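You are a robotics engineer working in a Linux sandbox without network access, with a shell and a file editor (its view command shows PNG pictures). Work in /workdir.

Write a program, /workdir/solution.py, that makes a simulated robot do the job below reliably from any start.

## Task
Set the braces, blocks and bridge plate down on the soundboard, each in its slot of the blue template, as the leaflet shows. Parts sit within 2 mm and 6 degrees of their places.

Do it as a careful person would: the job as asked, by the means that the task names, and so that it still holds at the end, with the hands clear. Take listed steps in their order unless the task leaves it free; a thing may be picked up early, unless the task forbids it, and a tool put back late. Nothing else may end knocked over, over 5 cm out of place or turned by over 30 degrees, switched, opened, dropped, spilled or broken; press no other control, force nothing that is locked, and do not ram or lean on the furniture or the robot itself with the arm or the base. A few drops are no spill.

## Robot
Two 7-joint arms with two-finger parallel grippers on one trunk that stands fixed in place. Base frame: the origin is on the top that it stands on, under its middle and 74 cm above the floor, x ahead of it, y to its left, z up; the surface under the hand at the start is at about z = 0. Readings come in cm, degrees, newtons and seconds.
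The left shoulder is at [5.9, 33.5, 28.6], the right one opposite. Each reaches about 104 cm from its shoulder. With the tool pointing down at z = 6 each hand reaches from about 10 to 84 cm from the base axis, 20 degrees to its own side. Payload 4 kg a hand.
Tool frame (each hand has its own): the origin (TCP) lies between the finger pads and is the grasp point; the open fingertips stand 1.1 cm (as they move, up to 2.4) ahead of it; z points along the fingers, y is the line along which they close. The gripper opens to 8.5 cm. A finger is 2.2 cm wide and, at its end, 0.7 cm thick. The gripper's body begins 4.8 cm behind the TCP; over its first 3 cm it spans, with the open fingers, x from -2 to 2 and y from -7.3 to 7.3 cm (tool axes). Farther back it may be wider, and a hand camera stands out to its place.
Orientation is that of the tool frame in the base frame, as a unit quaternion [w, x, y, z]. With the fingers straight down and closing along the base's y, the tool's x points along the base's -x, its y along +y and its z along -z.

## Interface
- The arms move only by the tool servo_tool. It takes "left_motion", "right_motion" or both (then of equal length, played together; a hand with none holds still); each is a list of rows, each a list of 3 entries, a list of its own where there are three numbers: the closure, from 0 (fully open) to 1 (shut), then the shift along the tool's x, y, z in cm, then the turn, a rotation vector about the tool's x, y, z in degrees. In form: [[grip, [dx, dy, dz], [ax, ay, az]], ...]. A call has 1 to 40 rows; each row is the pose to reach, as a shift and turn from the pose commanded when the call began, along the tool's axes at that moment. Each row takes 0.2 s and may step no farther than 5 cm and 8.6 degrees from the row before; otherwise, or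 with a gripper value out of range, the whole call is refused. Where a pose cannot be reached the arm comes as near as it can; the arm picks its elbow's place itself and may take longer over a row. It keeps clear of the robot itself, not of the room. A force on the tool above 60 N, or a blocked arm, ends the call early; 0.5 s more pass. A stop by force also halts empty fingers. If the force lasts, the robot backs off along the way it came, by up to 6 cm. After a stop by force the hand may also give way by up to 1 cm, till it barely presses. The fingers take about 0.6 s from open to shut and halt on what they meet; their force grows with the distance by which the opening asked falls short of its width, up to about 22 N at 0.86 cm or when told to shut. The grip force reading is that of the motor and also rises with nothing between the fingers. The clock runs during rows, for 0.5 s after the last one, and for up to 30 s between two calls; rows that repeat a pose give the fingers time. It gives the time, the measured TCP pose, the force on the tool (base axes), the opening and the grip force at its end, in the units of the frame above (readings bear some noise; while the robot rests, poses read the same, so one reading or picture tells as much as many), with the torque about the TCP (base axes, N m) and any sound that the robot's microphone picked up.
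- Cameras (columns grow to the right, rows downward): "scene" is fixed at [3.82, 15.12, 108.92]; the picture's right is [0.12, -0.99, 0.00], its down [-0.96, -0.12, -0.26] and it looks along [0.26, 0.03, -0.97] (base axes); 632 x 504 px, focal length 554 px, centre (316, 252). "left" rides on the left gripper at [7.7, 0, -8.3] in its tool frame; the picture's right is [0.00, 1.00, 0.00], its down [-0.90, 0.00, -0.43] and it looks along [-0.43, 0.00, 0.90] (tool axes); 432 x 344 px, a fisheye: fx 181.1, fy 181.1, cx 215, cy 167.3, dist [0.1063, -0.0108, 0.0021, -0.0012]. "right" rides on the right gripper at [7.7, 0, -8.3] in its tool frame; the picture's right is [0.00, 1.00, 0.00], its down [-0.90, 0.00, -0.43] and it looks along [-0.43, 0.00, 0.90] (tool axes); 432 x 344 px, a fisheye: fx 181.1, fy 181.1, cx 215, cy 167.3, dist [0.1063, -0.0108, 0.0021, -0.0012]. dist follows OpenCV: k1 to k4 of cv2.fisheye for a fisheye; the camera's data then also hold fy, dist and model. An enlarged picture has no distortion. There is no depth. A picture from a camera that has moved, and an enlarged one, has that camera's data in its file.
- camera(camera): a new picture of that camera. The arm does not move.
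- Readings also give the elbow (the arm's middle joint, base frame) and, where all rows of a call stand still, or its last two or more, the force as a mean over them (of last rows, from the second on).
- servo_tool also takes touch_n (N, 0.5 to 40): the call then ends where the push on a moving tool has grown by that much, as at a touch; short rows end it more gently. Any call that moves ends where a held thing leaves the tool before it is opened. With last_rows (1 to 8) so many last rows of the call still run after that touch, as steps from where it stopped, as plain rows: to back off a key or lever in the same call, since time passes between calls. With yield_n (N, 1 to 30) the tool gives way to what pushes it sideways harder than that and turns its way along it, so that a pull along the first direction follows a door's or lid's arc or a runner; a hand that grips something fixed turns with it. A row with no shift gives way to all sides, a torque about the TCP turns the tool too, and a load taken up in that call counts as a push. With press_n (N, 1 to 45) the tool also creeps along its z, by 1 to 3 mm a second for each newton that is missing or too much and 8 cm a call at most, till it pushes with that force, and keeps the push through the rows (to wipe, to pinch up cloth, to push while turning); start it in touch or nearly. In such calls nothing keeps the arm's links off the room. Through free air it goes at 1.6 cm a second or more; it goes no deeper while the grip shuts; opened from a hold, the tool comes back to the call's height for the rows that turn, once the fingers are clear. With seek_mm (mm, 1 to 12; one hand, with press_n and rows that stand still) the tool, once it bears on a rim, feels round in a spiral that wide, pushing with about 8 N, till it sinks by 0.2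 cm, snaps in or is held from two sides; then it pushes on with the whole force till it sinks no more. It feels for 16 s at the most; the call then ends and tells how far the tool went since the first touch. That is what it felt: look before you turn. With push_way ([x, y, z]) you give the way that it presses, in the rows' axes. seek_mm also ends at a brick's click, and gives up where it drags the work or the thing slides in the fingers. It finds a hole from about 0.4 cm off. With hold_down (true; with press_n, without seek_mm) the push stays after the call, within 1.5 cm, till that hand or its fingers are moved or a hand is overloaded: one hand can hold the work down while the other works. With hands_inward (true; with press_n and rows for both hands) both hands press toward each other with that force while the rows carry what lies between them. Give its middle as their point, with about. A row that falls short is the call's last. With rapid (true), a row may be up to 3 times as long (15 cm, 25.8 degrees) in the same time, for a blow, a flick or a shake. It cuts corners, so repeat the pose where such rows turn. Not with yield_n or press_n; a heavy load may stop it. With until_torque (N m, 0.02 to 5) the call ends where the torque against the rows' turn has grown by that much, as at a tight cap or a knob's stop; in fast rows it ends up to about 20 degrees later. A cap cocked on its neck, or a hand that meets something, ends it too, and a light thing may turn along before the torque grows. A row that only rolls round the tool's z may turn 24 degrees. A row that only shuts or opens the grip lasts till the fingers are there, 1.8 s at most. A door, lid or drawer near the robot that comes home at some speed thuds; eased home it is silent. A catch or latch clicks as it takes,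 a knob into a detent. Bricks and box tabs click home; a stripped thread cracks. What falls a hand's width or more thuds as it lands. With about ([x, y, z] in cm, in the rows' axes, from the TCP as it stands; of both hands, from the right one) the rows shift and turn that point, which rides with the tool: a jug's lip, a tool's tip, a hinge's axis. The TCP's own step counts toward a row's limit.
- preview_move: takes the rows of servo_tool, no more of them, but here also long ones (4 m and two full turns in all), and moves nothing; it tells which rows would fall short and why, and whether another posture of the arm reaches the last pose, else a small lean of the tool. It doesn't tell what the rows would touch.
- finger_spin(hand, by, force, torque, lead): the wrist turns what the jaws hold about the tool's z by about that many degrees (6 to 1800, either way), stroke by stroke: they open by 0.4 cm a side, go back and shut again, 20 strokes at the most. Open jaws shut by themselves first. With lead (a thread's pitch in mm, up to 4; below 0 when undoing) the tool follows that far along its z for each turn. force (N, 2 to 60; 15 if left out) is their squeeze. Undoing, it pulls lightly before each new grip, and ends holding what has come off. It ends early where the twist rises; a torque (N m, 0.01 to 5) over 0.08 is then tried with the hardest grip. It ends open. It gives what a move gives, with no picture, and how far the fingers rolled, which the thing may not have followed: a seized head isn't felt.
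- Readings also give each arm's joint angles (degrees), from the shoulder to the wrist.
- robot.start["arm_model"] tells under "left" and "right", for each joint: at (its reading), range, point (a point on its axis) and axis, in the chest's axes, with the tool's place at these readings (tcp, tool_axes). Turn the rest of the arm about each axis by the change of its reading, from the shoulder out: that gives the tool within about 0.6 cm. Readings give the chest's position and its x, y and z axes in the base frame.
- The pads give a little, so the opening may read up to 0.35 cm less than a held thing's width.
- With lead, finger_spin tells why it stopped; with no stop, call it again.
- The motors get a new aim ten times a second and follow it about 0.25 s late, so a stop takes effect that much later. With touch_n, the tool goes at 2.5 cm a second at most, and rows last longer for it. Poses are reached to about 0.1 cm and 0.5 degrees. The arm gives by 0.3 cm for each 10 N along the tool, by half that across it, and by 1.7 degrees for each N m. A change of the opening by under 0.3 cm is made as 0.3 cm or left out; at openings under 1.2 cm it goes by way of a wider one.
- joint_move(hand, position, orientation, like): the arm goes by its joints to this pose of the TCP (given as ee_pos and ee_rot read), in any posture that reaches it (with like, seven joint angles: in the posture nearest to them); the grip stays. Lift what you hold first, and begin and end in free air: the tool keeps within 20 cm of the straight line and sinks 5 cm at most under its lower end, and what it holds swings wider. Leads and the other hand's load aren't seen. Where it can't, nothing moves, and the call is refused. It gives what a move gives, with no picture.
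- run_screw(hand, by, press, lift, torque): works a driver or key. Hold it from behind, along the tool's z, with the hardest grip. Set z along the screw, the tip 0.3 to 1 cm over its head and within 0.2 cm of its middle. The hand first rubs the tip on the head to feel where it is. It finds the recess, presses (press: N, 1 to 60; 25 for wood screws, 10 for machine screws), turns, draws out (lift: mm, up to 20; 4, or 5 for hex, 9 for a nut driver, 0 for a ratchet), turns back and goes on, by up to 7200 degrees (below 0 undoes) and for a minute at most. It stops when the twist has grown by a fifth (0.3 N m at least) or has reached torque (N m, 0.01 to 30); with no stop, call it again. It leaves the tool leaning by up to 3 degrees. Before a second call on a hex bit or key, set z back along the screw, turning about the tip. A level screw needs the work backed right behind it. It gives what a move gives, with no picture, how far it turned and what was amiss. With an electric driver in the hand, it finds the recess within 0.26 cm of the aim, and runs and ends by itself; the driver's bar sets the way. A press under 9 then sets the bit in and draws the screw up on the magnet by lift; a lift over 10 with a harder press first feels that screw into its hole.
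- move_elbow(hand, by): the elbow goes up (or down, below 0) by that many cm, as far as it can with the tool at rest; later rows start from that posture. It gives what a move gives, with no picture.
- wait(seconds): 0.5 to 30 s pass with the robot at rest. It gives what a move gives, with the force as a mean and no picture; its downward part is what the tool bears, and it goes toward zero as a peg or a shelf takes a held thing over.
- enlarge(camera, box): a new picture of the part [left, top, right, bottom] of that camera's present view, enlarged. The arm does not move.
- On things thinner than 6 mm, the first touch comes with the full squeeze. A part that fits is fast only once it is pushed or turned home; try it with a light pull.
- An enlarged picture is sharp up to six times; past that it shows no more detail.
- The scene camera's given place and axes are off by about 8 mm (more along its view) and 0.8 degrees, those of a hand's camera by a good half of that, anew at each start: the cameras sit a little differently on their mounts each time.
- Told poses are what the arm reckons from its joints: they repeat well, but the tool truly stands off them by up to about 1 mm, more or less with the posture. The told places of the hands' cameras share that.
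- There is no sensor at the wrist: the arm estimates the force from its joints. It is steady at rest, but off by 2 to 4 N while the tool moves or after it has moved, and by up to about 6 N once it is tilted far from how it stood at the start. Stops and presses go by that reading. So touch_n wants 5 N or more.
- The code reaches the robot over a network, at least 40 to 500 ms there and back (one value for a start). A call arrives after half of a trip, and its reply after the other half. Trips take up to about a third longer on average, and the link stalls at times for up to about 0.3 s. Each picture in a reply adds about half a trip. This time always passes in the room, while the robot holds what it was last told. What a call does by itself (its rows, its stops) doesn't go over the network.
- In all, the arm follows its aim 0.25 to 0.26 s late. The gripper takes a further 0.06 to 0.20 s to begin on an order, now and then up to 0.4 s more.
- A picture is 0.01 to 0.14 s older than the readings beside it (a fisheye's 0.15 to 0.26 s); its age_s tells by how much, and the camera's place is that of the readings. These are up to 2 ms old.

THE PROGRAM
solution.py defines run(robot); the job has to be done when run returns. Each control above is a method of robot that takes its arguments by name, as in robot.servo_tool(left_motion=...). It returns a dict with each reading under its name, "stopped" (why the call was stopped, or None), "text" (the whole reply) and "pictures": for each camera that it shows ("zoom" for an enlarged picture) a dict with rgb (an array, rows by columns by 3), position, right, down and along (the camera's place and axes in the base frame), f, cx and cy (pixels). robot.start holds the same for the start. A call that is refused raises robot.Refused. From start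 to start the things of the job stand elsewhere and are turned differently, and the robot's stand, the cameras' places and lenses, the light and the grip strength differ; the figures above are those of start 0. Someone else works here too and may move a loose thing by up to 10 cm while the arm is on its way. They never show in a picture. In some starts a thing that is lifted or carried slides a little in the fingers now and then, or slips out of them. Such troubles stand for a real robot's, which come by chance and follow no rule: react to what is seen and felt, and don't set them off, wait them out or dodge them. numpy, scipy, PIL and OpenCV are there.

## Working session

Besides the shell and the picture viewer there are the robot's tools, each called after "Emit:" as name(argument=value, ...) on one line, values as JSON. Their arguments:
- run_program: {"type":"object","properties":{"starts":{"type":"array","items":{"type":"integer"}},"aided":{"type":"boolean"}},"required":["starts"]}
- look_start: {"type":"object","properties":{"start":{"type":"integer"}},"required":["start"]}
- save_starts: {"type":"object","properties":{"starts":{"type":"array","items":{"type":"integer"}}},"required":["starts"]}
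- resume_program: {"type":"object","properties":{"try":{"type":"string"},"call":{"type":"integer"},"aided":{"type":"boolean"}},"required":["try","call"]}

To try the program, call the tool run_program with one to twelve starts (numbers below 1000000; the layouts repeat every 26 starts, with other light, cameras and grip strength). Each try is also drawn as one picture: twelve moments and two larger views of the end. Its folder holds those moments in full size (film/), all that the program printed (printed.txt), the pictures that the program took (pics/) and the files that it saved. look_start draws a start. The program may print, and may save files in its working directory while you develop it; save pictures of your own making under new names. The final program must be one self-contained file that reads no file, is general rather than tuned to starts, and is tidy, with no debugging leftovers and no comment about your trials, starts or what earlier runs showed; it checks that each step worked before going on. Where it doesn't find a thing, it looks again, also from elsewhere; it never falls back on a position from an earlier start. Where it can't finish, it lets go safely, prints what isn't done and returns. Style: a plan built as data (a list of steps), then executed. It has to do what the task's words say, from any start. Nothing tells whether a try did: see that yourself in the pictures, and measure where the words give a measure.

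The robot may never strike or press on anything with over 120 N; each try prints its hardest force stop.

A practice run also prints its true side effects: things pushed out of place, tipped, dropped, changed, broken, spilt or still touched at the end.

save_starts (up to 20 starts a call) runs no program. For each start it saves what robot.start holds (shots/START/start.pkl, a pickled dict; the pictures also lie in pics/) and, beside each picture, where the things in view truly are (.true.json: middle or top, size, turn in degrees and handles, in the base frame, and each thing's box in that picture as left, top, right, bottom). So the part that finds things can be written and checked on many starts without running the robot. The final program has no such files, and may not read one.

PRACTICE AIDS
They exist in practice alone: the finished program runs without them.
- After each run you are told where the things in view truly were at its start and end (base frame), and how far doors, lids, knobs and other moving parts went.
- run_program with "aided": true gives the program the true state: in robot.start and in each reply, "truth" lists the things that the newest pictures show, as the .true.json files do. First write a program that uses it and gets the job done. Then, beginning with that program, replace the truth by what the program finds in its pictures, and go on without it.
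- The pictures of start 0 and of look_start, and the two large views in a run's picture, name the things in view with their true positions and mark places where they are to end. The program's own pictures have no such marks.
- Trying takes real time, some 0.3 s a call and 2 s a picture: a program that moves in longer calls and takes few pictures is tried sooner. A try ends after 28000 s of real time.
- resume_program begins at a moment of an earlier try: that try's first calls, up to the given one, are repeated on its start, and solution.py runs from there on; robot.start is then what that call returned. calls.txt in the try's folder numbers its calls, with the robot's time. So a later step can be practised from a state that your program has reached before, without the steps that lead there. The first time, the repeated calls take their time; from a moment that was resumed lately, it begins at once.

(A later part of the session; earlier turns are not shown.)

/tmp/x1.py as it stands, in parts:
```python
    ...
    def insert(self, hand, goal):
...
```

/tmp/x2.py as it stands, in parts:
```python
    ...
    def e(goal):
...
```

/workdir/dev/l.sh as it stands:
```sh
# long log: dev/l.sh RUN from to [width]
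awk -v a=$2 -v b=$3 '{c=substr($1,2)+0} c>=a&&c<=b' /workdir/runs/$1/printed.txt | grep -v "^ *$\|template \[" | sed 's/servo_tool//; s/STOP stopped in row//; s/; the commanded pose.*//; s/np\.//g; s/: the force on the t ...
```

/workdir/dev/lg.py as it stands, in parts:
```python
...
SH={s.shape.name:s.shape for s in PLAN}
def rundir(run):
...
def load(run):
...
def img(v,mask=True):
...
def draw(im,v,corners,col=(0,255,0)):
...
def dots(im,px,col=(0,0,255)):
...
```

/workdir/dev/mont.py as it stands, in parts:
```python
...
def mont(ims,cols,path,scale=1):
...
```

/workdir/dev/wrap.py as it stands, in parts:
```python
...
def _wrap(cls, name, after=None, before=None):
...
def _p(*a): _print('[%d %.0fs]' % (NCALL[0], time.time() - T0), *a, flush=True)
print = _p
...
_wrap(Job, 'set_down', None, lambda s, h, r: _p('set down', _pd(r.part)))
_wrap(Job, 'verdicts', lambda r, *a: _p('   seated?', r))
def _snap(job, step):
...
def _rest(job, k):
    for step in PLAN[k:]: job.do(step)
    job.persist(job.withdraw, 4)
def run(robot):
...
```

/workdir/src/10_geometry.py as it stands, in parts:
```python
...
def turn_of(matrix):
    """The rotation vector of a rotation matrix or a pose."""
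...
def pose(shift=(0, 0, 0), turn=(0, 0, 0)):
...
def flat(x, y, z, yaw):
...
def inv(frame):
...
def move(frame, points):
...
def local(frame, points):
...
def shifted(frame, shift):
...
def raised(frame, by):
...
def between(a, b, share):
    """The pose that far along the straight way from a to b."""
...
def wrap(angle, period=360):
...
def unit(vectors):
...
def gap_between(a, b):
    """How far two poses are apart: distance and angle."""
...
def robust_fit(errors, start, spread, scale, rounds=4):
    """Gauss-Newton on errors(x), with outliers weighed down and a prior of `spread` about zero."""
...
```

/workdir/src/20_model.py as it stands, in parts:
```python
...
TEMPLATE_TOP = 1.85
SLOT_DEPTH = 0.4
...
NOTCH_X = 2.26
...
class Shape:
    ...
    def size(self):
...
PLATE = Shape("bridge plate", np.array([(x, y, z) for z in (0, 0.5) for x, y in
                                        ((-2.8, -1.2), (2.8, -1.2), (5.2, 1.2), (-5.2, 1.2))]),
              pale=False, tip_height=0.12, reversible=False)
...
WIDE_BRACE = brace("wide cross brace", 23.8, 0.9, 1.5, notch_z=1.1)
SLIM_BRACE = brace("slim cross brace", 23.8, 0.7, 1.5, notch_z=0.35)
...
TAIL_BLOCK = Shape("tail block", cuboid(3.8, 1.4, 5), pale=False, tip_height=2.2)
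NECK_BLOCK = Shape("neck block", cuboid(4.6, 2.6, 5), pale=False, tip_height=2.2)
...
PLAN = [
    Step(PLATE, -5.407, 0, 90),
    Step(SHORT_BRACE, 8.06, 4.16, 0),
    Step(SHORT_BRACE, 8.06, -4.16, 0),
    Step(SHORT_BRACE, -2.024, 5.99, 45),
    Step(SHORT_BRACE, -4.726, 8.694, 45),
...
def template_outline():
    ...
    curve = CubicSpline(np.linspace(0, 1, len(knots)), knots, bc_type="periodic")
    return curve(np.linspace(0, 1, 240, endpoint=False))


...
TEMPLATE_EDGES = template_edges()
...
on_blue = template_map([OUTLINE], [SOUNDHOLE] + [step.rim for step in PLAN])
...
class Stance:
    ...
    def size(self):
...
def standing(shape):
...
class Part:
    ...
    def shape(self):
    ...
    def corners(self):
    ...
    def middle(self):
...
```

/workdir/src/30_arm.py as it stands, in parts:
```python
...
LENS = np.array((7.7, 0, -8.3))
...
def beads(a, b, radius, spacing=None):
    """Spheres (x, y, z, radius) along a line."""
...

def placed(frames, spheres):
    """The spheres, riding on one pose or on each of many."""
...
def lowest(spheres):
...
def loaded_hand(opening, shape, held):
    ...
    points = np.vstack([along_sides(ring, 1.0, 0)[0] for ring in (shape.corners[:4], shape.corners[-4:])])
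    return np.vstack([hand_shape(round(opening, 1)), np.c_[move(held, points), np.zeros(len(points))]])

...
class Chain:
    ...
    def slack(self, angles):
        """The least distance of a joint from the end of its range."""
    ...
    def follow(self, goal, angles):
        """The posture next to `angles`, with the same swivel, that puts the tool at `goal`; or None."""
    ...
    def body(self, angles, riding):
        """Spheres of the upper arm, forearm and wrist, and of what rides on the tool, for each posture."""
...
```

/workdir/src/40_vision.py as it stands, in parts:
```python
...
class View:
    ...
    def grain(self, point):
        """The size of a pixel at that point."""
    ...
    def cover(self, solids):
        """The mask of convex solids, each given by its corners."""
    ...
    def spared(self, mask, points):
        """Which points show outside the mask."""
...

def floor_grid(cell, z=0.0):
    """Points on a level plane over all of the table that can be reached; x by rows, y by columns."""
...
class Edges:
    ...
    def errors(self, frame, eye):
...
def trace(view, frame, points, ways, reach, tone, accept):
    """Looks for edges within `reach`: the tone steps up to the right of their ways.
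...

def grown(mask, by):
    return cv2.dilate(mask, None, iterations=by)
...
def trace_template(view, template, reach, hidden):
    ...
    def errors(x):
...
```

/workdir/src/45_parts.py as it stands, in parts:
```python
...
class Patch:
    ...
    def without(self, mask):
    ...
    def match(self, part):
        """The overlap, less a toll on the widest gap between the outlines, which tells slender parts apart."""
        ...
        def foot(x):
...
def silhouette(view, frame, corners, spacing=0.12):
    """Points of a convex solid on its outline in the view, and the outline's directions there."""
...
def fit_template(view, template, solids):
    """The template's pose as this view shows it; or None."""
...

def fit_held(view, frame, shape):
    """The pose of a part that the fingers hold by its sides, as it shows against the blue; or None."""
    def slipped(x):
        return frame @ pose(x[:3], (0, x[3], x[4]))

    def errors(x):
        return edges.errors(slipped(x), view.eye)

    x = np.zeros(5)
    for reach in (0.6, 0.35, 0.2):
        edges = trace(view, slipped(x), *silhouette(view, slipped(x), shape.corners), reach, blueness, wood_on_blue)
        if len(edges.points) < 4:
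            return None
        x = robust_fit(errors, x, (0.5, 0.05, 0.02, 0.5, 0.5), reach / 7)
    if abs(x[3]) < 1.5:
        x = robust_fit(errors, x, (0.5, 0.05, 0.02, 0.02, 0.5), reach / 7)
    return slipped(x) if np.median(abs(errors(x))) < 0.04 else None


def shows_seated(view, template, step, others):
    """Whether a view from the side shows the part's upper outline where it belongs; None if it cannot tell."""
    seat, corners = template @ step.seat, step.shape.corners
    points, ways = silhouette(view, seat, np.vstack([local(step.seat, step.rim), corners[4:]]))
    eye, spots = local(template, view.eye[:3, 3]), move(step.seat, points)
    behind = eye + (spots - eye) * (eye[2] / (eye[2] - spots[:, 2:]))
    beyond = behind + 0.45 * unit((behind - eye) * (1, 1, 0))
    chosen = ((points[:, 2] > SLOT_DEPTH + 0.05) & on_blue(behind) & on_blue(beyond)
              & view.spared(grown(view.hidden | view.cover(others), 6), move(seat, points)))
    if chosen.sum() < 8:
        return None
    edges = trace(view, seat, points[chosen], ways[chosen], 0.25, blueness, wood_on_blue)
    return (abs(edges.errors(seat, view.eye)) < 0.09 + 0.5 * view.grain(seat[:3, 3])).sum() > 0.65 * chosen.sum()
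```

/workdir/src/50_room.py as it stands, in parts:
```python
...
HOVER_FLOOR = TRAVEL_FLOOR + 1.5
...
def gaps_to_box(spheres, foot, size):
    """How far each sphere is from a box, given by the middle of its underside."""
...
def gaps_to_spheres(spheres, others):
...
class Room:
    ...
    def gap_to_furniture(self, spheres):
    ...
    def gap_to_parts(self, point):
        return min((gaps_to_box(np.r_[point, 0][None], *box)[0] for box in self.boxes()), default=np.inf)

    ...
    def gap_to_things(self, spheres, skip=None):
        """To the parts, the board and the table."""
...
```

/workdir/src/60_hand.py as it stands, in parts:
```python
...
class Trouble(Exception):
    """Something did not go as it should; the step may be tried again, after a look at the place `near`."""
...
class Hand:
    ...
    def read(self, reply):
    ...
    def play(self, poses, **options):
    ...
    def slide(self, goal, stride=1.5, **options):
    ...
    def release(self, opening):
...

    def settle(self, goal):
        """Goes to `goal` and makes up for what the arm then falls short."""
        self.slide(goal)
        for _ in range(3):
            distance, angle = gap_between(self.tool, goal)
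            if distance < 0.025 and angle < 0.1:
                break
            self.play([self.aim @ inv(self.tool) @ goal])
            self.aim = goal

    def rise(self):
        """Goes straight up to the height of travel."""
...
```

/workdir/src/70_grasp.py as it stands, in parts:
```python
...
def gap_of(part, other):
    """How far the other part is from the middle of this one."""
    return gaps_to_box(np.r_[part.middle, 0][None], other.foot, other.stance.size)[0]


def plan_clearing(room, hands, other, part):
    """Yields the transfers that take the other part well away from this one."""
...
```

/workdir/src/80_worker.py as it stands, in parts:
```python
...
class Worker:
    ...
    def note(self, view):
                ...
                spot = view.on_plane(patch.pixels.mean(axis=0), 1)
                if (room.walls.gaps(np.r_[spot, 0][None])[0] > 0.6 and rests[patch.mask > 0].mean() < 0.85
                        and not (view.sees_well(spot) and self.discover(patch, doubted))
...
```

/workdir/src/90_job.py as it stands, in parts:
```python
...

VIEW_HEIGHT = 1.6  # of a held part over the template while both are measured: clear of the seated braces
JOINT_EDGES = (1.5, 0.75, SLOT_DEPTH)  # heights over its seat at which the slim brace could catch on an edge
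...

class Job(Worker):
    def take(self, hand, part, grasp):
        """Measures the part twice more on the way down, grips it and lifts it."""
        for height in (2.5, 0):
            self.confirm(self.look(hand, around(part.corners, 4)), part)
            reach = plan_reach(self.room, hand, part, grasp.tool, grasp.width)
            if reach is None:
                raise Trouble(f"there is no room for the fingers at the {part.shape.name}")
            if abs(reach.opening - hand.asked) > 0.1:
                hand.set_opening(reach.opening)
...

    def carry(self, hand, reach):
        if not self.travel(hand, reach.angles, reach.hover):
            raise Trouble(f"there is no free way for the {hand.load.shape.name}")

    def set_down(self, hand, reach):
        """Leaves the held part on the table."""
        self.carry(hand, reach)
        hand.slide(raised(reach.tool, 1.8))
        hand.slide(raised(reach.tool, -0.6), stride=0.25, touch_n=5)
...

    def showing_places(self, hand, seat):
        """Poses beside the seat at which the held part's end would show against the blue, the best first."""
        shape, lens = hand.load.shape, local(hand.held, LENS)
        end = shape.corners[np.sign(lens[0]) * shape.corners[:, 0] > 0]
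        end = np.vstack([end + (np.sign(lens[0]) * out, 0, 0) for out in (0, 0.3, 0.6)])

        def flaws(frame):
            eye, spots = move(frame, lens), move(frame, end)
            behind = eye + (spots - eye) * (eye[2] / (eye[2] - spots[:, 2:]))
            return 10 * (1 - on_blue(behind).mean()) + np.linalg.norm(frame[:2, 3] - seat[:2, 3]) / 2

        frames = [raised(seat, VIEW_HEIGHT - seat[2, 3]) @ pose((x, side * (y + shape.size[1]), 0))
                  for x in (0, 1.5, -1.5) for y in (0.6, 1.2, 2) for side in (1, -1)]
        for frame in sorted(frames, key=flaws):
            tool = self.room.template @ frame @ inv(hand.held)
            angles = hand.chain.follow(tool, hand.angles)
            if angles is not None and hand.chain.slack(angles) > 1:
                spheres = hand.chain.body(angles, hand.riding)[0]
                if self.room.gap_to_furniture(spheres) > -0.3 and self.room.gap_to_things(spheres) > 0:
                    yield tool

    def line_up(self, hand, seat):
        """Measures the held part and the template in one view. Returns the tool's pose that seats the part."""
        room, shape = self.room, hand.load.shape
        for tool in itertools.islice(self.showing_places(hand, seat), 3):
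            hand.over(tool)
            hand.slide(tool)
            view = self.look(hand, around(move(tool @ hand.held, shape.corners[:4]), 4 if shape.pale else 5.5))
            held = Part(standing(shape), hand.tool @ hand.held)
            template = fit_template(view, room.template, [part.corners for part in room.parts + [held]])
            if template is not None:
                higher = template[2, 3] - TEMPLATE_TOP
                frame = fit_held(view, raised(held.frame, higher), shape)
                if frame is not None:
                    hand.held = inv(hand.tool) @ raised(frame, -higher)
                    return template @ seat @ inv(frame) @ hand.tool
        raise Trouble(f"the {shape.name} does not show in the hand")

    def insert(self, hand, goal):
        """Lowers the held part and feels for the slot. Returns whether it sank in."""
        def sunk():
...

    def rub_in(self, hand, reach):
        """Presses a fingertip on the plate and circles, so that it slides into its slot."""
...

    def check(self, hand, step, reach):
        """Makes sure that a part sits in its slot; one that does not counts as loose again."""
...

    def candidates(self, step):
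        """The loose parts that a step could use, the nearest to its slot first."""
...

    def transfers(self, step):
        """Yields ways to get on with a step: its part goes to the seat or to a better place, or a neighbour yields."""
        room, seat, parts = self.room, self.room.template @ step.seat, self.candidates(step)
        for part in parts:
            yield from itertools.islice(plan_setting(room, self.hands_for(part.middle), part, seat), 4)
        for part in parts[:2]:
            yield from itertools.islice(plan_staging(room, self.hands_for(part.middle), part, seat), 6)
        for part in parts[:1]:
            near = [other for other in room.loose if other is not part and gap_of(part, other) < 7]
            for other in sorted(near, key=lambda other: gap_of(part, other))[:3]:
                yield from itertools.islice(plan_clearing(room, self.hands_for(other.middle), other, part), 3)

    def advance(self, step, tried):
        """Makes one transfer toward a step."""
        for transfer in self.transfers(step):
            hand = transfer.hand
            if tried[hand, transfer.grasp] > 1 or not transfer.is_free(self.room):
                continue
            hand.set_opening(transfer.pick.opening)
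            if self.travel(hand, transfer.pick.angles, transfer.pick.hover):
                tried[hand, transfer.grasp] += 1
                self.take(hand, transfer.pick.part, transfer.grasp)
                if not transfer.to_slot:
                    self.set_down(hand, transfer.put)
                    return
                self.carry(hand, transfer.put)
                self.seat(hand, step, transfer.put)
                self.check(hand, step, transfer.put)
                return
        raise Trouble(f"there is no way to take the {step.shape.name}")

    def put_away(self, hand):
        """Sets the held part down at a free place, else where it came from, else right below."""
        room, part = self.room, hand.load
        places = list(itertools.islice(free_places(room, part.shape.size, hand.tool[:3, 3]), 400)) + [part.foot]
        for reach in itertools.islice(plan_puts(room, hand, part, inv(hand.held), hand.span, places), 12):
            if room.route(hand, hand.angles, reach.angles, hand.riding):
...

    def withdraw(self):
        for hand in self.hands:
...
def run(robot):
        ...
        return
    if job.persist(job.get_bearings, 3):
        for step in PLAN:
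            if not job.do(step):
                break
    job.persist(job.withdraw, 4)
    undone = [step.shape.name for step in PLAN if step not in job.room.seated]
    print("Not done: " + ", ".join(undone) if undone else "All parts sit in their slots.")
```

View /tmp/a.png

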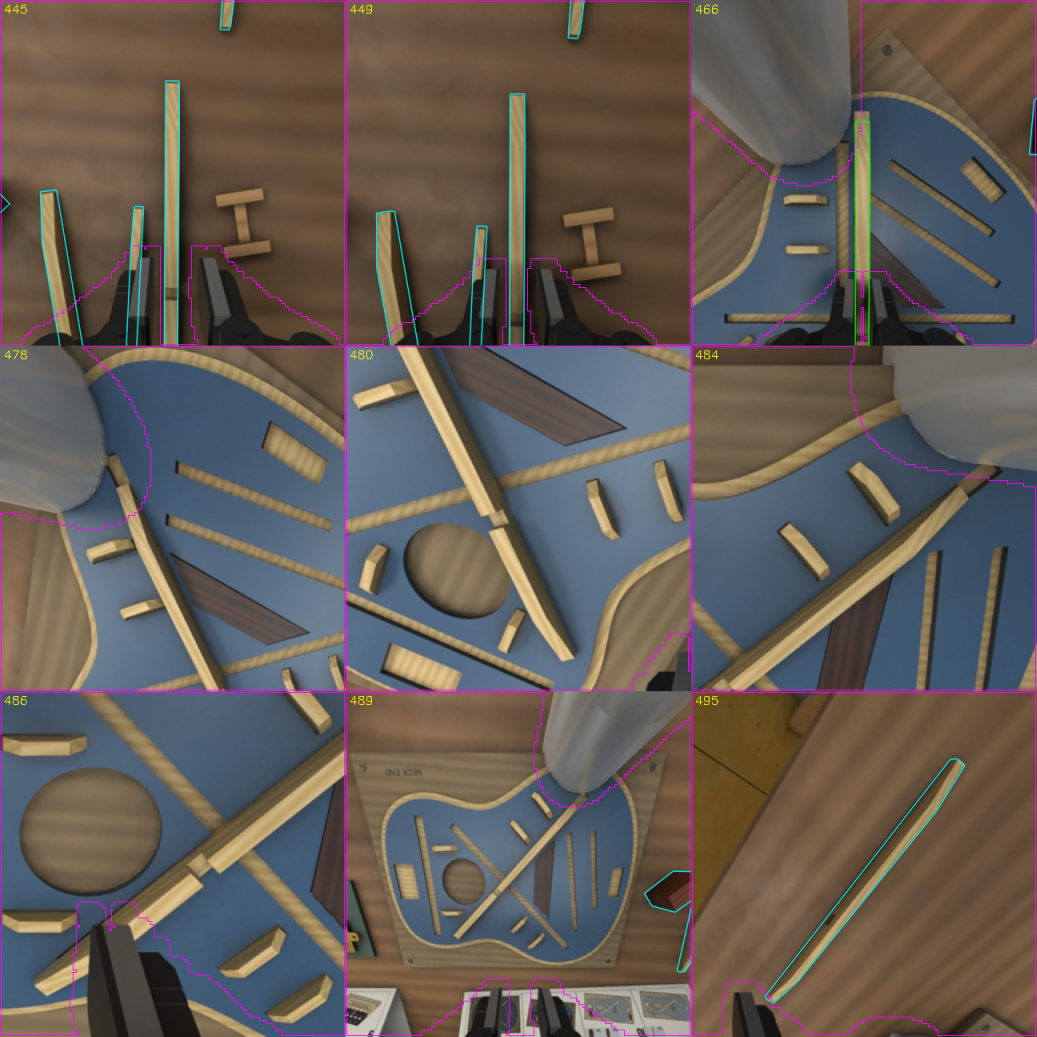

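```bash
cd /workdir; grep -n "template None\|False" runs/01[67]*/printed.txt | grep -v "insert\|start2/\|start7/" | cut -c1-110
```

```text
runs/016_start0/printed.txt:156:[539 291s]    seated? [np.False_, np.False_]
runs/016_start0/printed.txt:159:[544 293s]    seated? [np.False_, np.False_]
runs/017_start15/printed.txt:138:[462 337s]    seated? [np.True_, np.False_]
runs/017_start15/printed.txt:141:[467 340s]    seated? [np.True_, np.False_]
runs/017_start6/printed.txt:155:[527 287s]    template None
runs/017_start6/printed.txt:161:[543 292s]    seated? [np.False_]
runs/017_start6/printed.txt:162:[546 294s]    template None
runs/017_start9/printed.txt:165:[540 429s]    seated? [np.False_, np.False_]
runs/017_start9/printed.txt:168:[546 432s]    seated? [np.False_, np.True_]
```

```bash
cd /workdir; sh dev/l.sh 017_start6 520 556 100; python3 dev/lg.py 017_start6 3 0.9 525-548
```

```text
[520 283s]    took w=1.40
[527 287s]    template None
[531 288s]    held [-0.7 -0.4 -0. ] mm [-0.  -0.  -0.1] deg
[537 290s]      {'touch_n': 5}  4 (left hand)
[538 291s]    insert True [ 0.  -0.1 -0.1] mm [ 0.07  0.15 -0.17] deg dz 0.1 [ 0.8 -0.2 -1.7]
[543 292s]    seated? [False_]
[546 294s]    template None
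[546 294s]    seated? [None]
[549 295s]    discovered tail block [35.67  4.57  1.85] -179.8 0.76
[549 295s]    examined [35.65  4.59] 2 []
[549 295s] Trouble: the tail block does not sit in its slot.
[551 298s] take tail block [35.67  4.57  1.85] -179.8 left cost 0.0 lean [0. 0.] x -0.0 open 2.8
[553 299s]    again [ 0.6 -0.1  0. ] mm [0.   0.   0.67] deg
```

View /tmp/a.png

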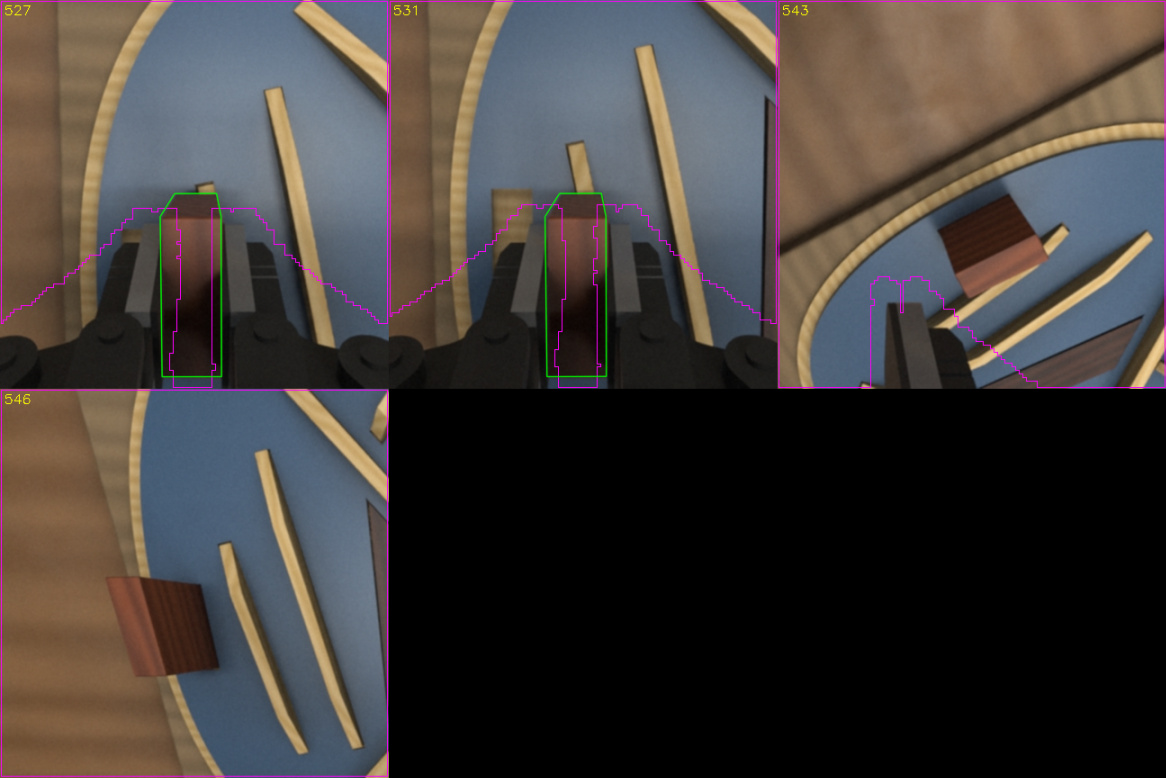

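```bash
cd /workdir; cat > /tmp/t_v.py <<'E'
import sys;sys.path.insert(0,'/workdir/dev')
from lg import *
V=load('017_start6');ims=[]
for k in (527,531,543,546):
    v=V[k];e=v.e;T=e['template']
    parts=[move(T@PLAN[i].seat,PLAN[i].shape.corners) for i in e['seated']]
    sol=parts+([move(v.tool@e['held'],SH[e['load']].corners)] if e['load'] else [])
    hid=grown(v.hidden|v.cover(sol),5)
    pts,ways=TEMPLATE_EDGES
    ed=trace_template(v,T,0.4,hid)
    print(k,v.spared(hid,move(T,pts)).sum(),len(ed.points),np.percentile(ed.errors(T,v.eye),[10,50,90]))
    im=img(v);dots(im,ed.pixels);t=fit_template(v,T,sol)
    if t is not None: print('  ',(inv(T)@t)[:3,3],turn_of(inv(T)@t))
    draw(im,v,move((T if t is None else t)@PLAN[12].seat,PLAN[12].shape.corners));ims.append(im)
mont(ims,4,'/tmp/a.png',.9)
E
timeout 100 python3 /tmp/t_v.py; cat dev/t_seat2.py | head -40
```

```text
527 19 19 [0.06 0.07 0.08]
531 34 34 [-0.04  0.06  0.07]
   [-0.04  0.06  0.02] [0.  0.  0.3]
543 51 51 [-0.12 -0.1  -0.06]
   [0.11 0.04 0.02] [0.   0.   0.29]
546 24 24 [-0.    0.    0.01]
exec(open('/workdir/dev/lg.py').read().split("if __name__")[0])
import re
for run in sys.argv[1:]:
    V=load(run);k=None;done=set()
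    for line in open(rundir(run)+'/printed.txt'):
        m=re.match(r'\[(\d+) \S+ STEP (\d+)',line)
        if m:k=int(m[2])
        m=re.match(r'\[(\d+) \S+ +seated\? (\w+)',line)
        if not m or k in done: continue
        done.add(k)
        v=V[int(m[1])];e=v.e;step=PLAN[k]
        seated=[move(e['template']@PLAN[j].seat,PLAN[j].shape.corners) for j in e['seated']]
        loose=[move(f,SH[n].corners) for n,f in e['loose']]
        T=fit_template(v,e['template'],seated+loose)
        others=[move(e['template']@PLAN[j].seat,PLAN[j].shape.corners) for j in e['seated'] if j!=k]+loose
        old=trace;got=[]
        def trace(*a):
            r=old(*a);got.append((a,r));return r
        s=shows_seated(v,T,step,others)
        trace=old
        a,r=got[-1];err=r.errors(T@step.seat,v.eye)
        te=trace_template(v,T,0.25,grown(v.hidden|v.cover(seated+loose),5));terr=te.errors(T,v.eye)
        px=np.linalg.norm(v.eye[:3,3]-(T@step.seat)[:3,3])/v.picture['f']
        print(run,m[1],k,s,len(a[2]),len(r.points),'err',np.percentile(err,[25,50,75]) if len(err) else None,'px %.3f'%px,'tmpl bias %.3f'%np.median(terr),e['hand'])
```

View /tmp/a.png

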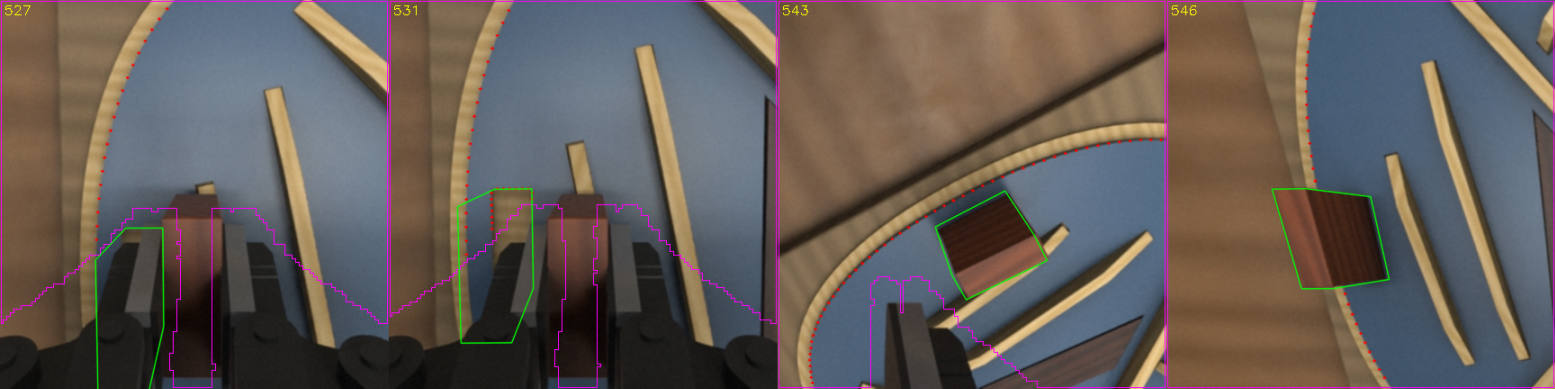

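```bash
cd /workdir; cp -r src /tmp/src_bak4; python3 - <<'E'
import re
p='/workdir/src/20_model.py';s=open(p).read()
s=s.replace("np.linspace(0, 1, 240, endpoint=False)","np.linspace(0, 1, 480, endpoint=False)")
open(p,'w').write(s)
E
cat > dev/t_seat3.py <<'E'
import sys,re;sys.path.insert(0,'/workdir/dev')
from lg import *
def redness(rgb): return (rgb[...,1]-rgb[...,0])/(rgb[...,1]+rgb[...,0]+10)
def dark_on(inner,outer): return (redness(inner)<-0.13)&(redness(outer)>redness(inner)+0.04)
def verdict_views(run):
    V=load(run);k=None
    lines=open(rundir(run)+'/printed.txt').read().split('\n')
    for i,line in enumerate(lines):
        if m:=re.match(r'\[(\d+) \S+ STEP (\d+)',line):k=int(m[2])
        if m:=re.match(r'\[(\d+) \S+ +seated\? (.*)',line):
            n=m[2].count(',')+1
            for c in [c for c in V if c<=int(m[1])][-n:]: yield V[c],k
if __name__=='__main__':
  for run in sys.argv[1:]:
    out=[]
    for v,k in verdict_views(run):
        e=v.e;step=PLAN[k]
        if k<12: continue
        sol=[move(e['template']@PLAN[j].seat,PLAN[j].shape.corners) for j in e['seated']]+[move(f,SH[n].corners) for n,f,*_ in e['loose']]
        T=fit_template(v,e['template'],sol)
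        if T is None: out.append('noT');T=e['template']
        seat=T@step.seat
        pts,ways=silhouette(v,seat,np.vstack([local(step.seat,step.rim),step.shape.corners[4:]]))
        al=abs(ways[:,0])>.7
        s=''
        for ch in (al&(pts[:,2]>1),al&(pts[:,2]<1)):
            ed=trace(v,seat,pts[ch],ways[ch],0.4,redness,dark_on)
            er=ed.errors(seat,v.eye);s+=' %d/%d %s'%(len(er),ch.sum(),np.median(er).round(2) if len(er) else None)
        t=[t for t in e['truth'] if t['name']==step.shape.name]
        out.append('%d:%s z%s'%(k,s,t[0]['centre'][2] if t else '?'))
    print(run,' | '.join(out))
E
timeout 300 python3 dev/t_seat3.py 016_start0 016_start3 016_start4 017_start15 017_start6 017_start7 017_start8 017_start9
```

```text
016_start0 12: 30/31 -0.01 32/32 0.07 z4.0 | 13: 38/38 -0.0 38/39 0.04 z4.0
016_start3 12: 31/31 -0.06 31/32 0.09 z4.0 | 13: 38/38 -0.01 38/39 0.06 z4.0
016_start4 12: 31/31 -0.02 31/32 0.06 z4.0 | 13: 38/38 -0.02 38/39 0.05 z4.0
017_start15 12: 31/31 -0.05 31/32 0.11 z4.0 | 13: 38/38 0.02 38/39 0.07 z4.0
017_start6 12: 31/31 -0.04 31/32 0.07 z4.0 | 12: 31/31 0.0 31/32 0.03 z4.0 | 12: 31/31 -0.06 31/32 0.1 z4.0 | 13: 38/38 0.01 38/39 0.06 z4.0
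017_start7 
017_start8 12: 31/31 -0.0 31/32 0.07 z4.0 | 13: 38/38 0.03 38/39 0.05 z4.0
017_start9 12: 31/31 -0.03 31/32 0.08 z4.0 | 13: 38/38 0.03 38/39 0.07 z4.0
```

```bash
cd /workdir; python3 - <<'E'
def sub(p,a,b):
    s=open(p).read();assert s.count(a)==1,(p,a,s.count(a));open(p,'w').write(s.replace(a,b))
def cut(p,a,b,new):
    s=open(p).read();i=s.index(a);j=s.index(b,i) if b else len(s);open(p,'w').write(s[:i]+new+s[j:])
P='/workdir/src/'
cut(P+'60_hand.py','    def settle(','    def rise(','''    def settle(self, goal):
        """Goes to `goal`, and makes up for half of what the arm falls short while that is much."""
        self.slide(goal)
        for _ in range(3):
            distance, angle = gap_between(self.tool, goal)
            if distance < 0.06 and angle < 0.25:
                break
            self.play([self.aim @ inv(self.tool) @ between(self.tool, goal, 0.5)])
            self.aim = goal

''')
sub(P+'40_vision.py','''def floor_grid(''','''def greenness(rgb):
    """Lower on the blocks than on anything round them."""
    return (rgb[..., 1] - rgb[..., 0]) / (rgb[..., 1] + rgb[..., 0] + 10)


def floor_grid(''')
sub(P+'40_vision.py','''def grown(''','''def block_on_anything(inner, outer):
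    return greenness(inner) < np.minimum(-0.13, greenness(outer) - 0.04)


def grown(''')
cut(P+'45_parts.py','def fit_held(',None,'''def fit_held(view, frame, shape):
    """The pose of a part that the fingers hold by its sides, if its end shows against the blue; else None."""
    def slipped(x):
        return frame @ flat(x[0], x[1], 0, x[2])

    def errors(x):
        return edges.errors(slipped(x), view.eye)

    x = np.zeros(3)
    for reach in (0.6, 0.35, 0.2):
        edges = trace(view, slipped(x), *silhouette(view, slipped(x), shape.corners), reach, blueness, wood_on_blue)
        on_end = abs(errors(x + (1, 0, 0)) - errors(x)) > 0.25
        if on_end.sum() < 2:
            return None
        x = robust_fit(errors, x, (0.5, 0.05, 0.5), reach / 7)
    miss = abs(errors(x))
    return slipped(x) if max(np.median(miss), np.median(miss[on_end])) < 0.04 and abs(x[0]) < 0.45 else None


def ground_behind(eye, points):
    """Where the lines of sight through the points meet the template; all in its frame."""
    return eye + (points - eye) * (eye[2] / (eye[2] - points[:, 2:]))


def shows_seated(view, template, step, others):
    """Whether a view from the side shows the part's upper outline where it belongs; None if it cannot tell."""
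    seat, eye = template @ step.seat, local(template, view.eye[:3, 3])
    points, ways = silhouette(view, seat, np.vstack([local(step.seat, step.rim), step.shape.corners[4:]]))
    chosen = (points[:, 2] > SLOT_DEPTH + 0.05) & view.spared(grown(view.hidden, 6), move(seat, points))
    if step.shape in (TAIL_BLOCK, NECK_BLOCK):
        chosen &= abs(ways[:, 0]) > 0.7
        tolerance, colours = 0.11, (greenness, block_on_anything)
    else:
        behind = ground_behind(eye, move(step.seat, points))
        chosen &= (on_blue(behind) & on_blue(behind + 0.45 * unit((behind - eye) * (1, 1, 0)))
                   & view.spared(grown(view.cover(others), 6), move(seat, points)))
        tolerance, colours = 0.09, (blueness, wood_on_blue)
    if chosen.sum() < 8:
        return None
    miss = abs(trace(view, seat, points[chosen], ways[chosen], 0.25, *colours).errors(seat, view.eye))
    return (miss < tolerance + 0.5 * view.grain(seat[:3, 3])).sum() > 0.65 * chosen.sum()
''')
J=P+'90_job.py'
cut(J,'VIEW_HEIGHT =','class Job','''VIEW_HEIGHT = 2.0  # of a held part over the template while both are measured: clear of the seated braces
ATTEMPTS = 14      # transfers that a step may take

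# The slim brace's way over its seat: it feels crosswise for the wide one's notch, then lengthwise for its own.
INTO_JOINT = [(0.3, 0, 1.8), (0.3, 0.15, 1.4), (0.3, -0.15, 1.3), (0.3, 0.08, 1.2), (0.3, 0, 0.62),
              (-0.15, 0, 0.56), (0, 0, 0.55)]


def swaying(top, bottom):
    """Poses that sink from one height to another while they sway along, across and about the vertical."""
    shares = np.linspace(0, 1, 40)
    sways = np.sin(2 * np.pi * np.outer(shares, (2, 3, 5))) * (0.1, 0.1, 0.7)
    return [flat(x, y, top + share * (bottom - top), yaw) for share, (x, y, yaw) in zip(shares, sways)]


def circling(start, radius):
    """Poses on a level spiral that widens and narrows again."""
    return [shifted(start, move(flat(0, 0, 0, 1440 * share), (radius * np.sin(np.pi * share), 0, 0)))
            for share in np.linspace(0, 1, 37)]


''')
sub(J,'''class Job(Worker):
''','''class Job(Worker):
    """Carries out the plan."""

    def __init__(self, robot):
        super().__init__(robot)
        self.attempts = Counter()  # by step, and by step, hand and grasp
        self.unsure = False        # a transfer went wrong, and may have disturbed the seated parts

''')
cut(J,'    def carry(','    def set_down(','')
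sub(J,'''        self.carry(hand, reach)
        hand.slide(raised(reach.tool, 1.8))''','''        if not self.travel(hand, reach.angles, reach.hover):
            raise Trouble(f"there is no free way for the {hand.load.shape.name}")
        hand.slide(raised(reach.tool, 1.8))''')
cut(J,'    def showing_places(','    def rub_in(','''    def showing_places(self, hand, seat):
        """Poses of the tool beside the seat at which the slot's end and the held part's would show, the best first."""
        room, shape, lens = self.room, hand.load.shape, local(hand.held, LENS)
        side = np.sign(lens[0])
        end = shape.corners[side * shape.corners[:, 0] > 0]
        end = np.vstack([end + (side * out, 0, 0) for out in (0, 0.3, 0.6)])

        def flaws(frame):
            behind = ground_behind(move(frame, lens), move(frame, end))
            blue = on_blue(behind) & (gaps_to_spheres(as_spheres(move(room.template, behind)), room.fixed) > 0.3)
            crowding = max(0, 2 - room.gap_to_furniture(as_spheres(move(room.template @ frame, shape.corners))))
            return 10 * (1 - blue.mean()) + 2 * crowding + np.linalg.norm(local(seat, frame[:3, 3])[:2] + (side * 1.5, 0))

        frames = [raised(seat, VIEW_HEIGHT - seat[2, 3]) @ pose((x, way * (y + shape.size[1]), 0))
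                  for x in (0, 1.5, -1.5, 3, -3) for y in (0.6, 1.2, 2) for way in (1, -1)]
        return [room.template @ frame @ inv(hand.held) for frame in sorted(frames, key=flaws)]

    def show(self, hand, tool, angles):
        """Brings the held part to a showing place, in a posture like `angles`. Returns whether it could."""
        hover = raised(tool, HOVER_FLOOR - lowest(placed(tool, hand.riding)))
        postures = [hand.chain.follow(goal, angles) for goal in (tool, hover)]
        if any(posture is None or hand.chain.slack(posture) < 1 for posture in postures):
            return False
        spheres = hand.chain.body(postures, hand.riding).reshape(-1, 4)
        if self.room.gap_to_furniture(spheres) < -0.3 or self.room.gap_to_things(spheres) < 0:
            return False
        hand.rise()
        return self.travel(hand, postures[1], hover) and hand.slide(tool)

    def line_up(self, hand, reach):
        """Measures the held part and the template in one view. Returns the tool's pose that seats the part."""
        room, shape = self.room, hand.load.shape
        seat = inv(room.template) @ reach.part.frame
        reached = (tool for tool in self.showing_places(hand, seat) if self.show(hand, tool, reach.angles))
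        for tool in itertools.islice(reached, 3):
            view = self.look(hand, around(move(tool @ hand.held, shape.corners[:4]), 4 if shape.pale else 5.5))
            held = Part(standing(shape), hand.tool @ hand.held)
            template = fit_template(view, room.template, [part.corners for part in room.parts + [held]])
            if template is not None:
                higher = template[2, 3] - TEMPLATE_TOP
                frame = fit_held(view, raised(held.frame, higher), shape)
                if frame is not None:
                    hand.held = inv(hand.tool) @ raised(frame, -higher)
                    return template @ seat @ inv(frame) @ hand.tool
        raise Trouble(f"the {shape.name} cannot be lined up with its slot")

    def join(self, hand, goal):
        """Works the slim brace into the lap joint and past the rim of its slot."""
        away = np.sign(NOTCH_X - inv(hand.held)[0, 3])  # the way that takes the fingers off the wide brace
        corners = np.multiply(INTO_JOINT, (-away, 1, 1))
        way = [pose(point) for a, b in zip(corners, corners[1:]) for point in np.linspace(a, b, 6)]
        hand.settle(goal @ hand.held @ way[0] @ inv(hand.held))
        for offsets in (way, swaying(0.5, 0.15)):
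            hand.play([goal @ hand.held @ offset @ inv(hand.held) for offset in offsets])

    def insert(self, hand, goal):
        """Lowers the held part and feels for the slot. Returns whether it sank in."""
        def sunk():
            return hand.tool[2, 3] - goal[2, 3] < 0.15

        hand.over(goal)
        if hand.load.shape is SLIM_BRACE:
            self.join(hand, goal)
        else:
            hand.settle(raised(goal, 0.8))
        hand.slide(raised(goal, -0.3), stride=0.25, touch_n=5)
        if not sunk():
            hand.slide(goal, stride=0.1, touch_n=7)
        for _ in range(2):
            if not sunk():
                hand.play([hand.aim], press_n=6, seek_mm=2, push_way=(-hand.tool[2, :3]).tolist())
        return sunk()

    def seat(self, hand, step, reach):
        """Sets the held part into its slot and lets go. One that slips out right over the slot may well fall in."""
        goal = self.line_up(hand, reach)
        with contextlib.suppress(Slip):
            if not self.insert(hand, goal):
                raise Trouble(f"the {step.shape.name} does not go into its slot")
        hand.release(reach.opening)
        self.room.seated[step] = Part(standing(step.shape), self.room.template @ step.seat)
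        hand.rise()

    def judge(self, view, steps):
        """Whether the view shows the parts of these steps in their seats; None for one that it cannot tell of."""
        room = self.room
        template = fit_template(view, room.template, [part.corners for part in room.parts])
        return [None if template is None else shows_seated(
            view, template, step, [part.corners for part in room.parts if part is not room.seated[step]])
            for step in steps]

    def verdicts(self, step, side):
        """Whether each end of a part shows in its seat, as seen from one side."""
        part, length = self.room.seated[step], step.shape.size[0]
        hand = self.face(part.middle, side_offsets(part, [side]))
        spots = [move(part.frame, (x, 0, 0)) for x in ([0] if length < 11 else [-length / 4, length / 4])]
        return [self.judge(self.look(hand, around(spot, 7)), [step])[0] for spot in spots if hand]

    def sits(self, step):
        """Looks at a part from one side, and from the other if it is flat or in doubt."""
        verdicts = self.verdicts(step, 1)
        if step.shape is PLATE or not verdicts or not all(verdicts):
            verdicts += self.verdicts(step, -1)
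        return verdicts.count(False) <= (step.shape is not PLATE and verdicts.count(True) > 1)

''')
cut(J,'    def check(','    def candidates(','''    def unseat(self, step):
        """Counts a step's part as loose again, and looks where it is."""
        part = self.room.seated.pop(step)
        self.examine(part.middle, [])
        if step.shape.size[0] in self.missing():
            self.room.loose.append(part)

    def check(self, hand, step, reach):
        """Makes sure that a part sits in its slot."""
        if self.sits(step):
            return
        if step.shape is PLATE:
            self.rub_in(hand, reach)
            if self.sits(step):
                return
        self.unseat(step)
        raise Trouble(f"the {step.shape.name} does not sit in its slot")

    def inspect(self):
        """Looks over all the seated parts once more, and closely at the doubtful ones. Returns whether all sit."""
        room, steps, verdicts = self.room, list(self.room.seated), []
        for turn in (0, 90) if steps else ():
            offsets = [move(flat(0, 0, 0, turn + way), (17, 0, 27)) for way in (200, 20, 170, -10)]
            if hand := self.face(room.template[:3, 3], offsets):
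                verdicts.append(self.judge(self.look(hand, around(room.template[:3, 3], 17)), steps))
        shown = [step for step, *seen in zip(steps, *verdicts) if any(seen) and False not in seen]
        out = [step for step in steps if step not in shown and not self.sits(step)]
        for step in out:
            print(f"Trouble: the {step.shape.name} has come out of its slot.")
            self.unseat(step)
        self.unsure = False
        return not out

''')
cut(J,'    def transfers(','    def put_away(','''    def transfers(self, step):
        """Yields ways to get on with a step: its part goes to the seat or to a better place, or another one yields."""
        def clearing(others):
            for other in others:
                yield from itertools.islice(plan_clearing(room, self.hands_for(other.middle), other, parts[0]), 3)

        room, seat, parts = self.room, self.room.template @ step.seat, self.candidates(step)
        others = sorted(room.without(parts[0]).loose, key=lambda other: gap_of(parts[0], other))
        yield from clearing(other for other in others if lies_on(other, parts[0]))
        for part in parts:
            yield from itertools.islice(plan_setting(room, self.hands_for(part.middle), part, seat), 4)
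        for part in parts[:2]:
            yield from itertools.islice(plan_staging(room, self.hands_for(part.middle), part, seat), 6)
        yield from clearing(other for other in others[:3] if gap_of(parts[0], other) < 7)

    def advance(self, step):
        """Makes one transfer toward a step."""
        for transfer in self.transfers(step):
            hand = transfer.hand
            if self.attempts[step, hand, transfer.grasp] > 1 or not transfer.is_free(self.room):
                continue
            hand.set_opening(transfer.pick.opening)
            if self.travel(hand, transfer.pick.angles, transfer.pick.hover):
                self.attempts[step, hand, transfer.grasp] += 1
                self.take(hand, transfer.pick.part, transfer.grasp)
                self.unsure = True
                if transfer.to_slot:
                    self.seat(hand, step, transfer.put)
                    self.check(hand, step, transfer.put)
                else:
                    self.set_down(hand, transfer.put)
                self.unsure = False
                return
        raise Trouble(f"there is no way to take the {step.shape.name}")

''')
cut(J,'    def do(','    def withdraw(','''    def undone(self):
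        return [step for step in PLAN if step not in self.room.seated]

    def do(self, step):
        """Carries out a step of the plan. Returns whether its part sits in the slot."""
        while step not in self.room.seated and self.attempts[step] < ATTEMPTS:
            self.attempts[step] += 1
            if self.search(lambda: step.shape.size[0] not in self.missing()):
                self.advance(step)
            else:
                self.attempts[step] += ATTEMPTS // 2
        return step in self.room.seated

    def work(self):
        """Goes through the open steps in order. Returns whether it is at an end: all done, or a step given up."""
        if self.unsure:
            self.inspect()
        return not all(self.do(step) for step in self.undone()) or self.inspect()

''')
cut(J,'    if job.persist(job.get_bearings',None,'''    if job.persist(job.get_bearings, 3):
        job.persist(job.work, 3 * ATTEMPTS)
    job.persist(job.withdraw, 4)
    undone = [step.shape.name for step in job.undone()]
    print("Not done: " + ", ".join(undone) if undone else "All parts sit in their slots.")
''')
sub(P+'30_arm.py','''def placed(''','''def as_spheres(points):
    points = np.reshape(points, (-1, 3))
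    return np.c_[points, np.zeros(len(points))]


def placed(''')
sub(P+'30_arm.py','np.c_[move(held, points), np.zeros(len(points))]])','as_spheres(move(held, points))])')
sub(P+'50_room.py','np.r_[point, 0][None]','as_spheres(point)')
sub(P+'70_grasp.py','np.r_[part.middle, 0][None]','as_spheres(part.middle)')
s=open(P+'80_worker.py').read();open(P+'80_worker.py','w').write(s.replace('np.r_[spot, 0][None]','as_spheres(spot)'))
sub(P+'70_grasp.py','''def plan_clearing(''','''def lies_on(other, part):
    reach = other.foot[:3, 0] * other.stance.size[0] / 2
    touching = gaps_to_box(beads(other.middle - reach, other.middle + reach, 0, 0.3), part.foot,
                           part.stance.size + (0, 0, 5)).min() < 0
    return touching and other.middle[2] > part.middle[2] - 0.1 and other.shape is not WIDE_BRACE


def plan_clearing(''')
sub('/workdir/dev/wrap.py','''    for step in PLAN[k:]: job.do(step)
''','''    job.persist(job.work, 40)
''')
sub('/workdir/dev/wrap.py','''_wrap(Job, 'verdicts',''','''_wrap(Job, 'judge', lambda r, s, v, st: len(st) > 1 and _p('   overview', ''.join('?' if x is None else '+' if x else '-' for x in r)))
_wrap(Job, 'verdicts',''')
E
cat > /tmp/x3.py <<'E'

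def _run(robot):
    job = Job(robot); rng = np.random.default_rng(int(abs(job.hands[0].camera.gains[0]) * 1e6))
    job.calibrate(job.hands[0], 0)
    job.search(lambda: 23.8 not in job.missing() and len(job.room.loose) > 11)
    job.persist(lambda: job.do(PLAN[7]), 4)
    def seat(self, hand, step, reach):
        for k in range(9):
            goal = self.line_up(hand, reach)
            d = rng.uniform(-1, 1, 3) * (0.1, 0.1, 0.4) * (k > 0)
            goal = goal @ hand.held @ flat(d[0], d[1], 0, d[2]) @ inv(hand.held)
            ok = self.insert(hand, goal)
            self.look(hand, around(move(goal @ hand.held, hand.load.shape.corners[:4]), 4))
            _p('D', np.round(d * (10, 10, 1), 1), ok, '%.1f' % (10 * (hand.tool[2, 3] - goal[2, 3])), [t['foot_top_z'] for t in robot.last['truth'] if 'cross' in t['name']])
            hand.rise()
        raise SystemExit
    Job.seat = seat
    try: job.persist(lambda: job.do(PLAN[8]), 3)
    except SystemExit: pass
E
sh dev/devbuild.sh /tmp/x3.py
```

```text
(no output)
```

Emit:
run_program(starts=[7,9], aided=true)

```text
start 7: the program ran to its end; ended at 995 s after 341 calls; force stops 0; side effects: br x high is still touched; picture: runs/020_start7/film.png
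truly, at the start (base frame, cm): wide cross brace middle [40.6, 26.2, 0.8], turned 3.0 degrees; slim cross brace middle [41.5, 22.2, 0.8], turned -2.0 degrees; transverse bar middle [42.9, 19.1, 0.9], turned 1.0 degrees; long tone bar middle [46.9, 38.4, 0.7], turned -13.0 degrees; short tone bar middle [31.9, 40.0, 0.7], turned 13.0 degrees; short brace middle [51.1, 16.0, 0.7], turned -13.0 degrees; short brace middle [10.5, 4.1, 0.7], turned 48.0 degrees; short brace middle [38.8, 12.3, 0.7], turned -120.0 degrees; short brace middle [29.9, 17.4, 0.7], turned 143.0 degrees; short brace middle [22.4, 36.9, 0.7], turned -48.0 degrees; short brace middle [19.9, 31.9, 0.7], turned -174.0 degrees; neck block middle [21.3, 23.9, 2.5], turned 63.0 degrees; tail block middle [31.0, 31.9, 2.5], turned 54.0 degrees; bridge plate middle [43.2, 32.6, 1.1], turned -84.0 degrees; leaflet middle [64.7, 1.4, 13.3], turned -89.0 degrees; plate rest middle [43.2, 32.6, 0.4], turned -84.0 degrees
truly, at the end (base frame, cm): wide cross brace middle [28.5, -12.4, 2.3], turned -44.0 degrees; slim cross brace middle [37.1, -9.7, 8.3], turned -135.0 degrees; transverse bar middle [42.9, 19.1, 0.9], turned 1.0 degrees; long tone bar middle [46.9, 38.4, 0.7], turned -13.0 degrees; short tone bar middle [31.9, 40.0, 0.7], turned 13.0 degrees; short brace middle [51.1, 16.0, 0.7], turned -13.0 degrees; short brace middle [10.5, 4.1, 0.7], turned 48.0 degrees; short brace middle [38.8, 12.3, 0.7], turned -120.0 degrees; short brace middle [22.4, 36.9, 0.7], turned -48.0 degrees; short brace middle [19.9, 31.9, 0.7], turned -174.0 degrees; neck block middle [21.3, 23.9, 2.5], turned 63.0 degrees; tail block middle [31.0, 31.9, 2.5], turned 54.0 degrees; bridge plate middle [43.2, 32.6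, 1.1], turned -84.0 degrees; leaflet middle [64.7, 1.4, 13.3], turned -89.0 degrees; cream coil middle [29.5, -38.2, 0.7], turned -90.0 degrees; bar magnet middle [37.4, -41.4, 1.8], turned -90.0 degrees

start 9: the program ran to its end; ended at 665 s after 292 calls; force stops 0; side effects: br x high is still touched; picture: runs/020_start9/film.png
truly, at the start (base frame, cm): wide cross brace middle [35.7, 27.6, 0.8], turned -3.0 degrees; slim cross brace middle [39.6, 23.7, 0.8], turned 0.0 degrees; transverse bar middle [39.4, 18.9, 0.9], turned 7.0 degrees; long tone bar middle [18.8, 16.9, 0.7], turned 7.0 degrees; short tone bar middle [32.9, 11.5, 0.7], turned -15.0 degrees; short brace middle [16.4, 12.0, 0.7], turned -153.0 degrees; short brace middle [48.5, 12.2, 0.7], turned -102.0 degrees; short brace middle [10.2, 1.7, 0.7], turned -64.0 degrees; short brace middle [41.9, 12.4, 0.7], turned -128.0 degrees; short brace middle [11.7, 23.0, 0.7], turned -70.0 degrees; short brace middle [16.7, 29.2, 0.7], turned 145.0 degrees; neck block middle [30.6, 36.1, 2.5], turned -1.0 degrees; tail block middle [24.0, 21.7, 2.5], turned -104.0 degrees; bridge plate middle [43.3, 34.1, 1.1], turned -96.0 degrees; plate rest middle [43.3, 34.1, 0.4], turned -96.0 degrees; leaflet middle [64.4, 9.2, 13.3], turned -91.0 degrees
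truly, at the end (base frame, cm): wide cross brace middle [32.5, -10.7, 2.3], turned -46.0 degrees; slim cross brace middle [38.2, -10.6, 4.8], turned -135.0 degrees; transverse bar middle [39.4, 18.9, 0.9], turned 7.0 degrees; long tone bar middle [18.8, 16.9, 0.7], turned 7.0 degrees; short tone bar middle [32.9, 11.5, 0.7], turned -15.0 degrees; short brace middle [16.4, 12.0, 0.7], turned -153.0 degrees; short brace middle [48.5, 12.2, 0.7], turned -102.0 degrees; short brace middle [10.2, 1.7, 0.7], turned -64.0 degrees; short brace middle [41.9, 12.4, 0.7], turned -128.0 degrees; short brace middle [11.7, 23.0, 0.7], turned -70.0 degrees; short brace middle [16.7, 29.2, 0.7], turned 145.0 degrees; neck block middle [30.6, 36.1, 2.5], turned -1.0 degrees; tail block middle [24.0, 21.7, 2.5], turned -104.0 degrees; bridge plate middle [43.3, 34.1, 1.1], turned -96.0 degrees; cream coil middle [29.5, -38.2, 0.7], turned -90.0 degrees; bar magnet middle [37.4, -41.4, 1.8], turned -90.0 degrees
```

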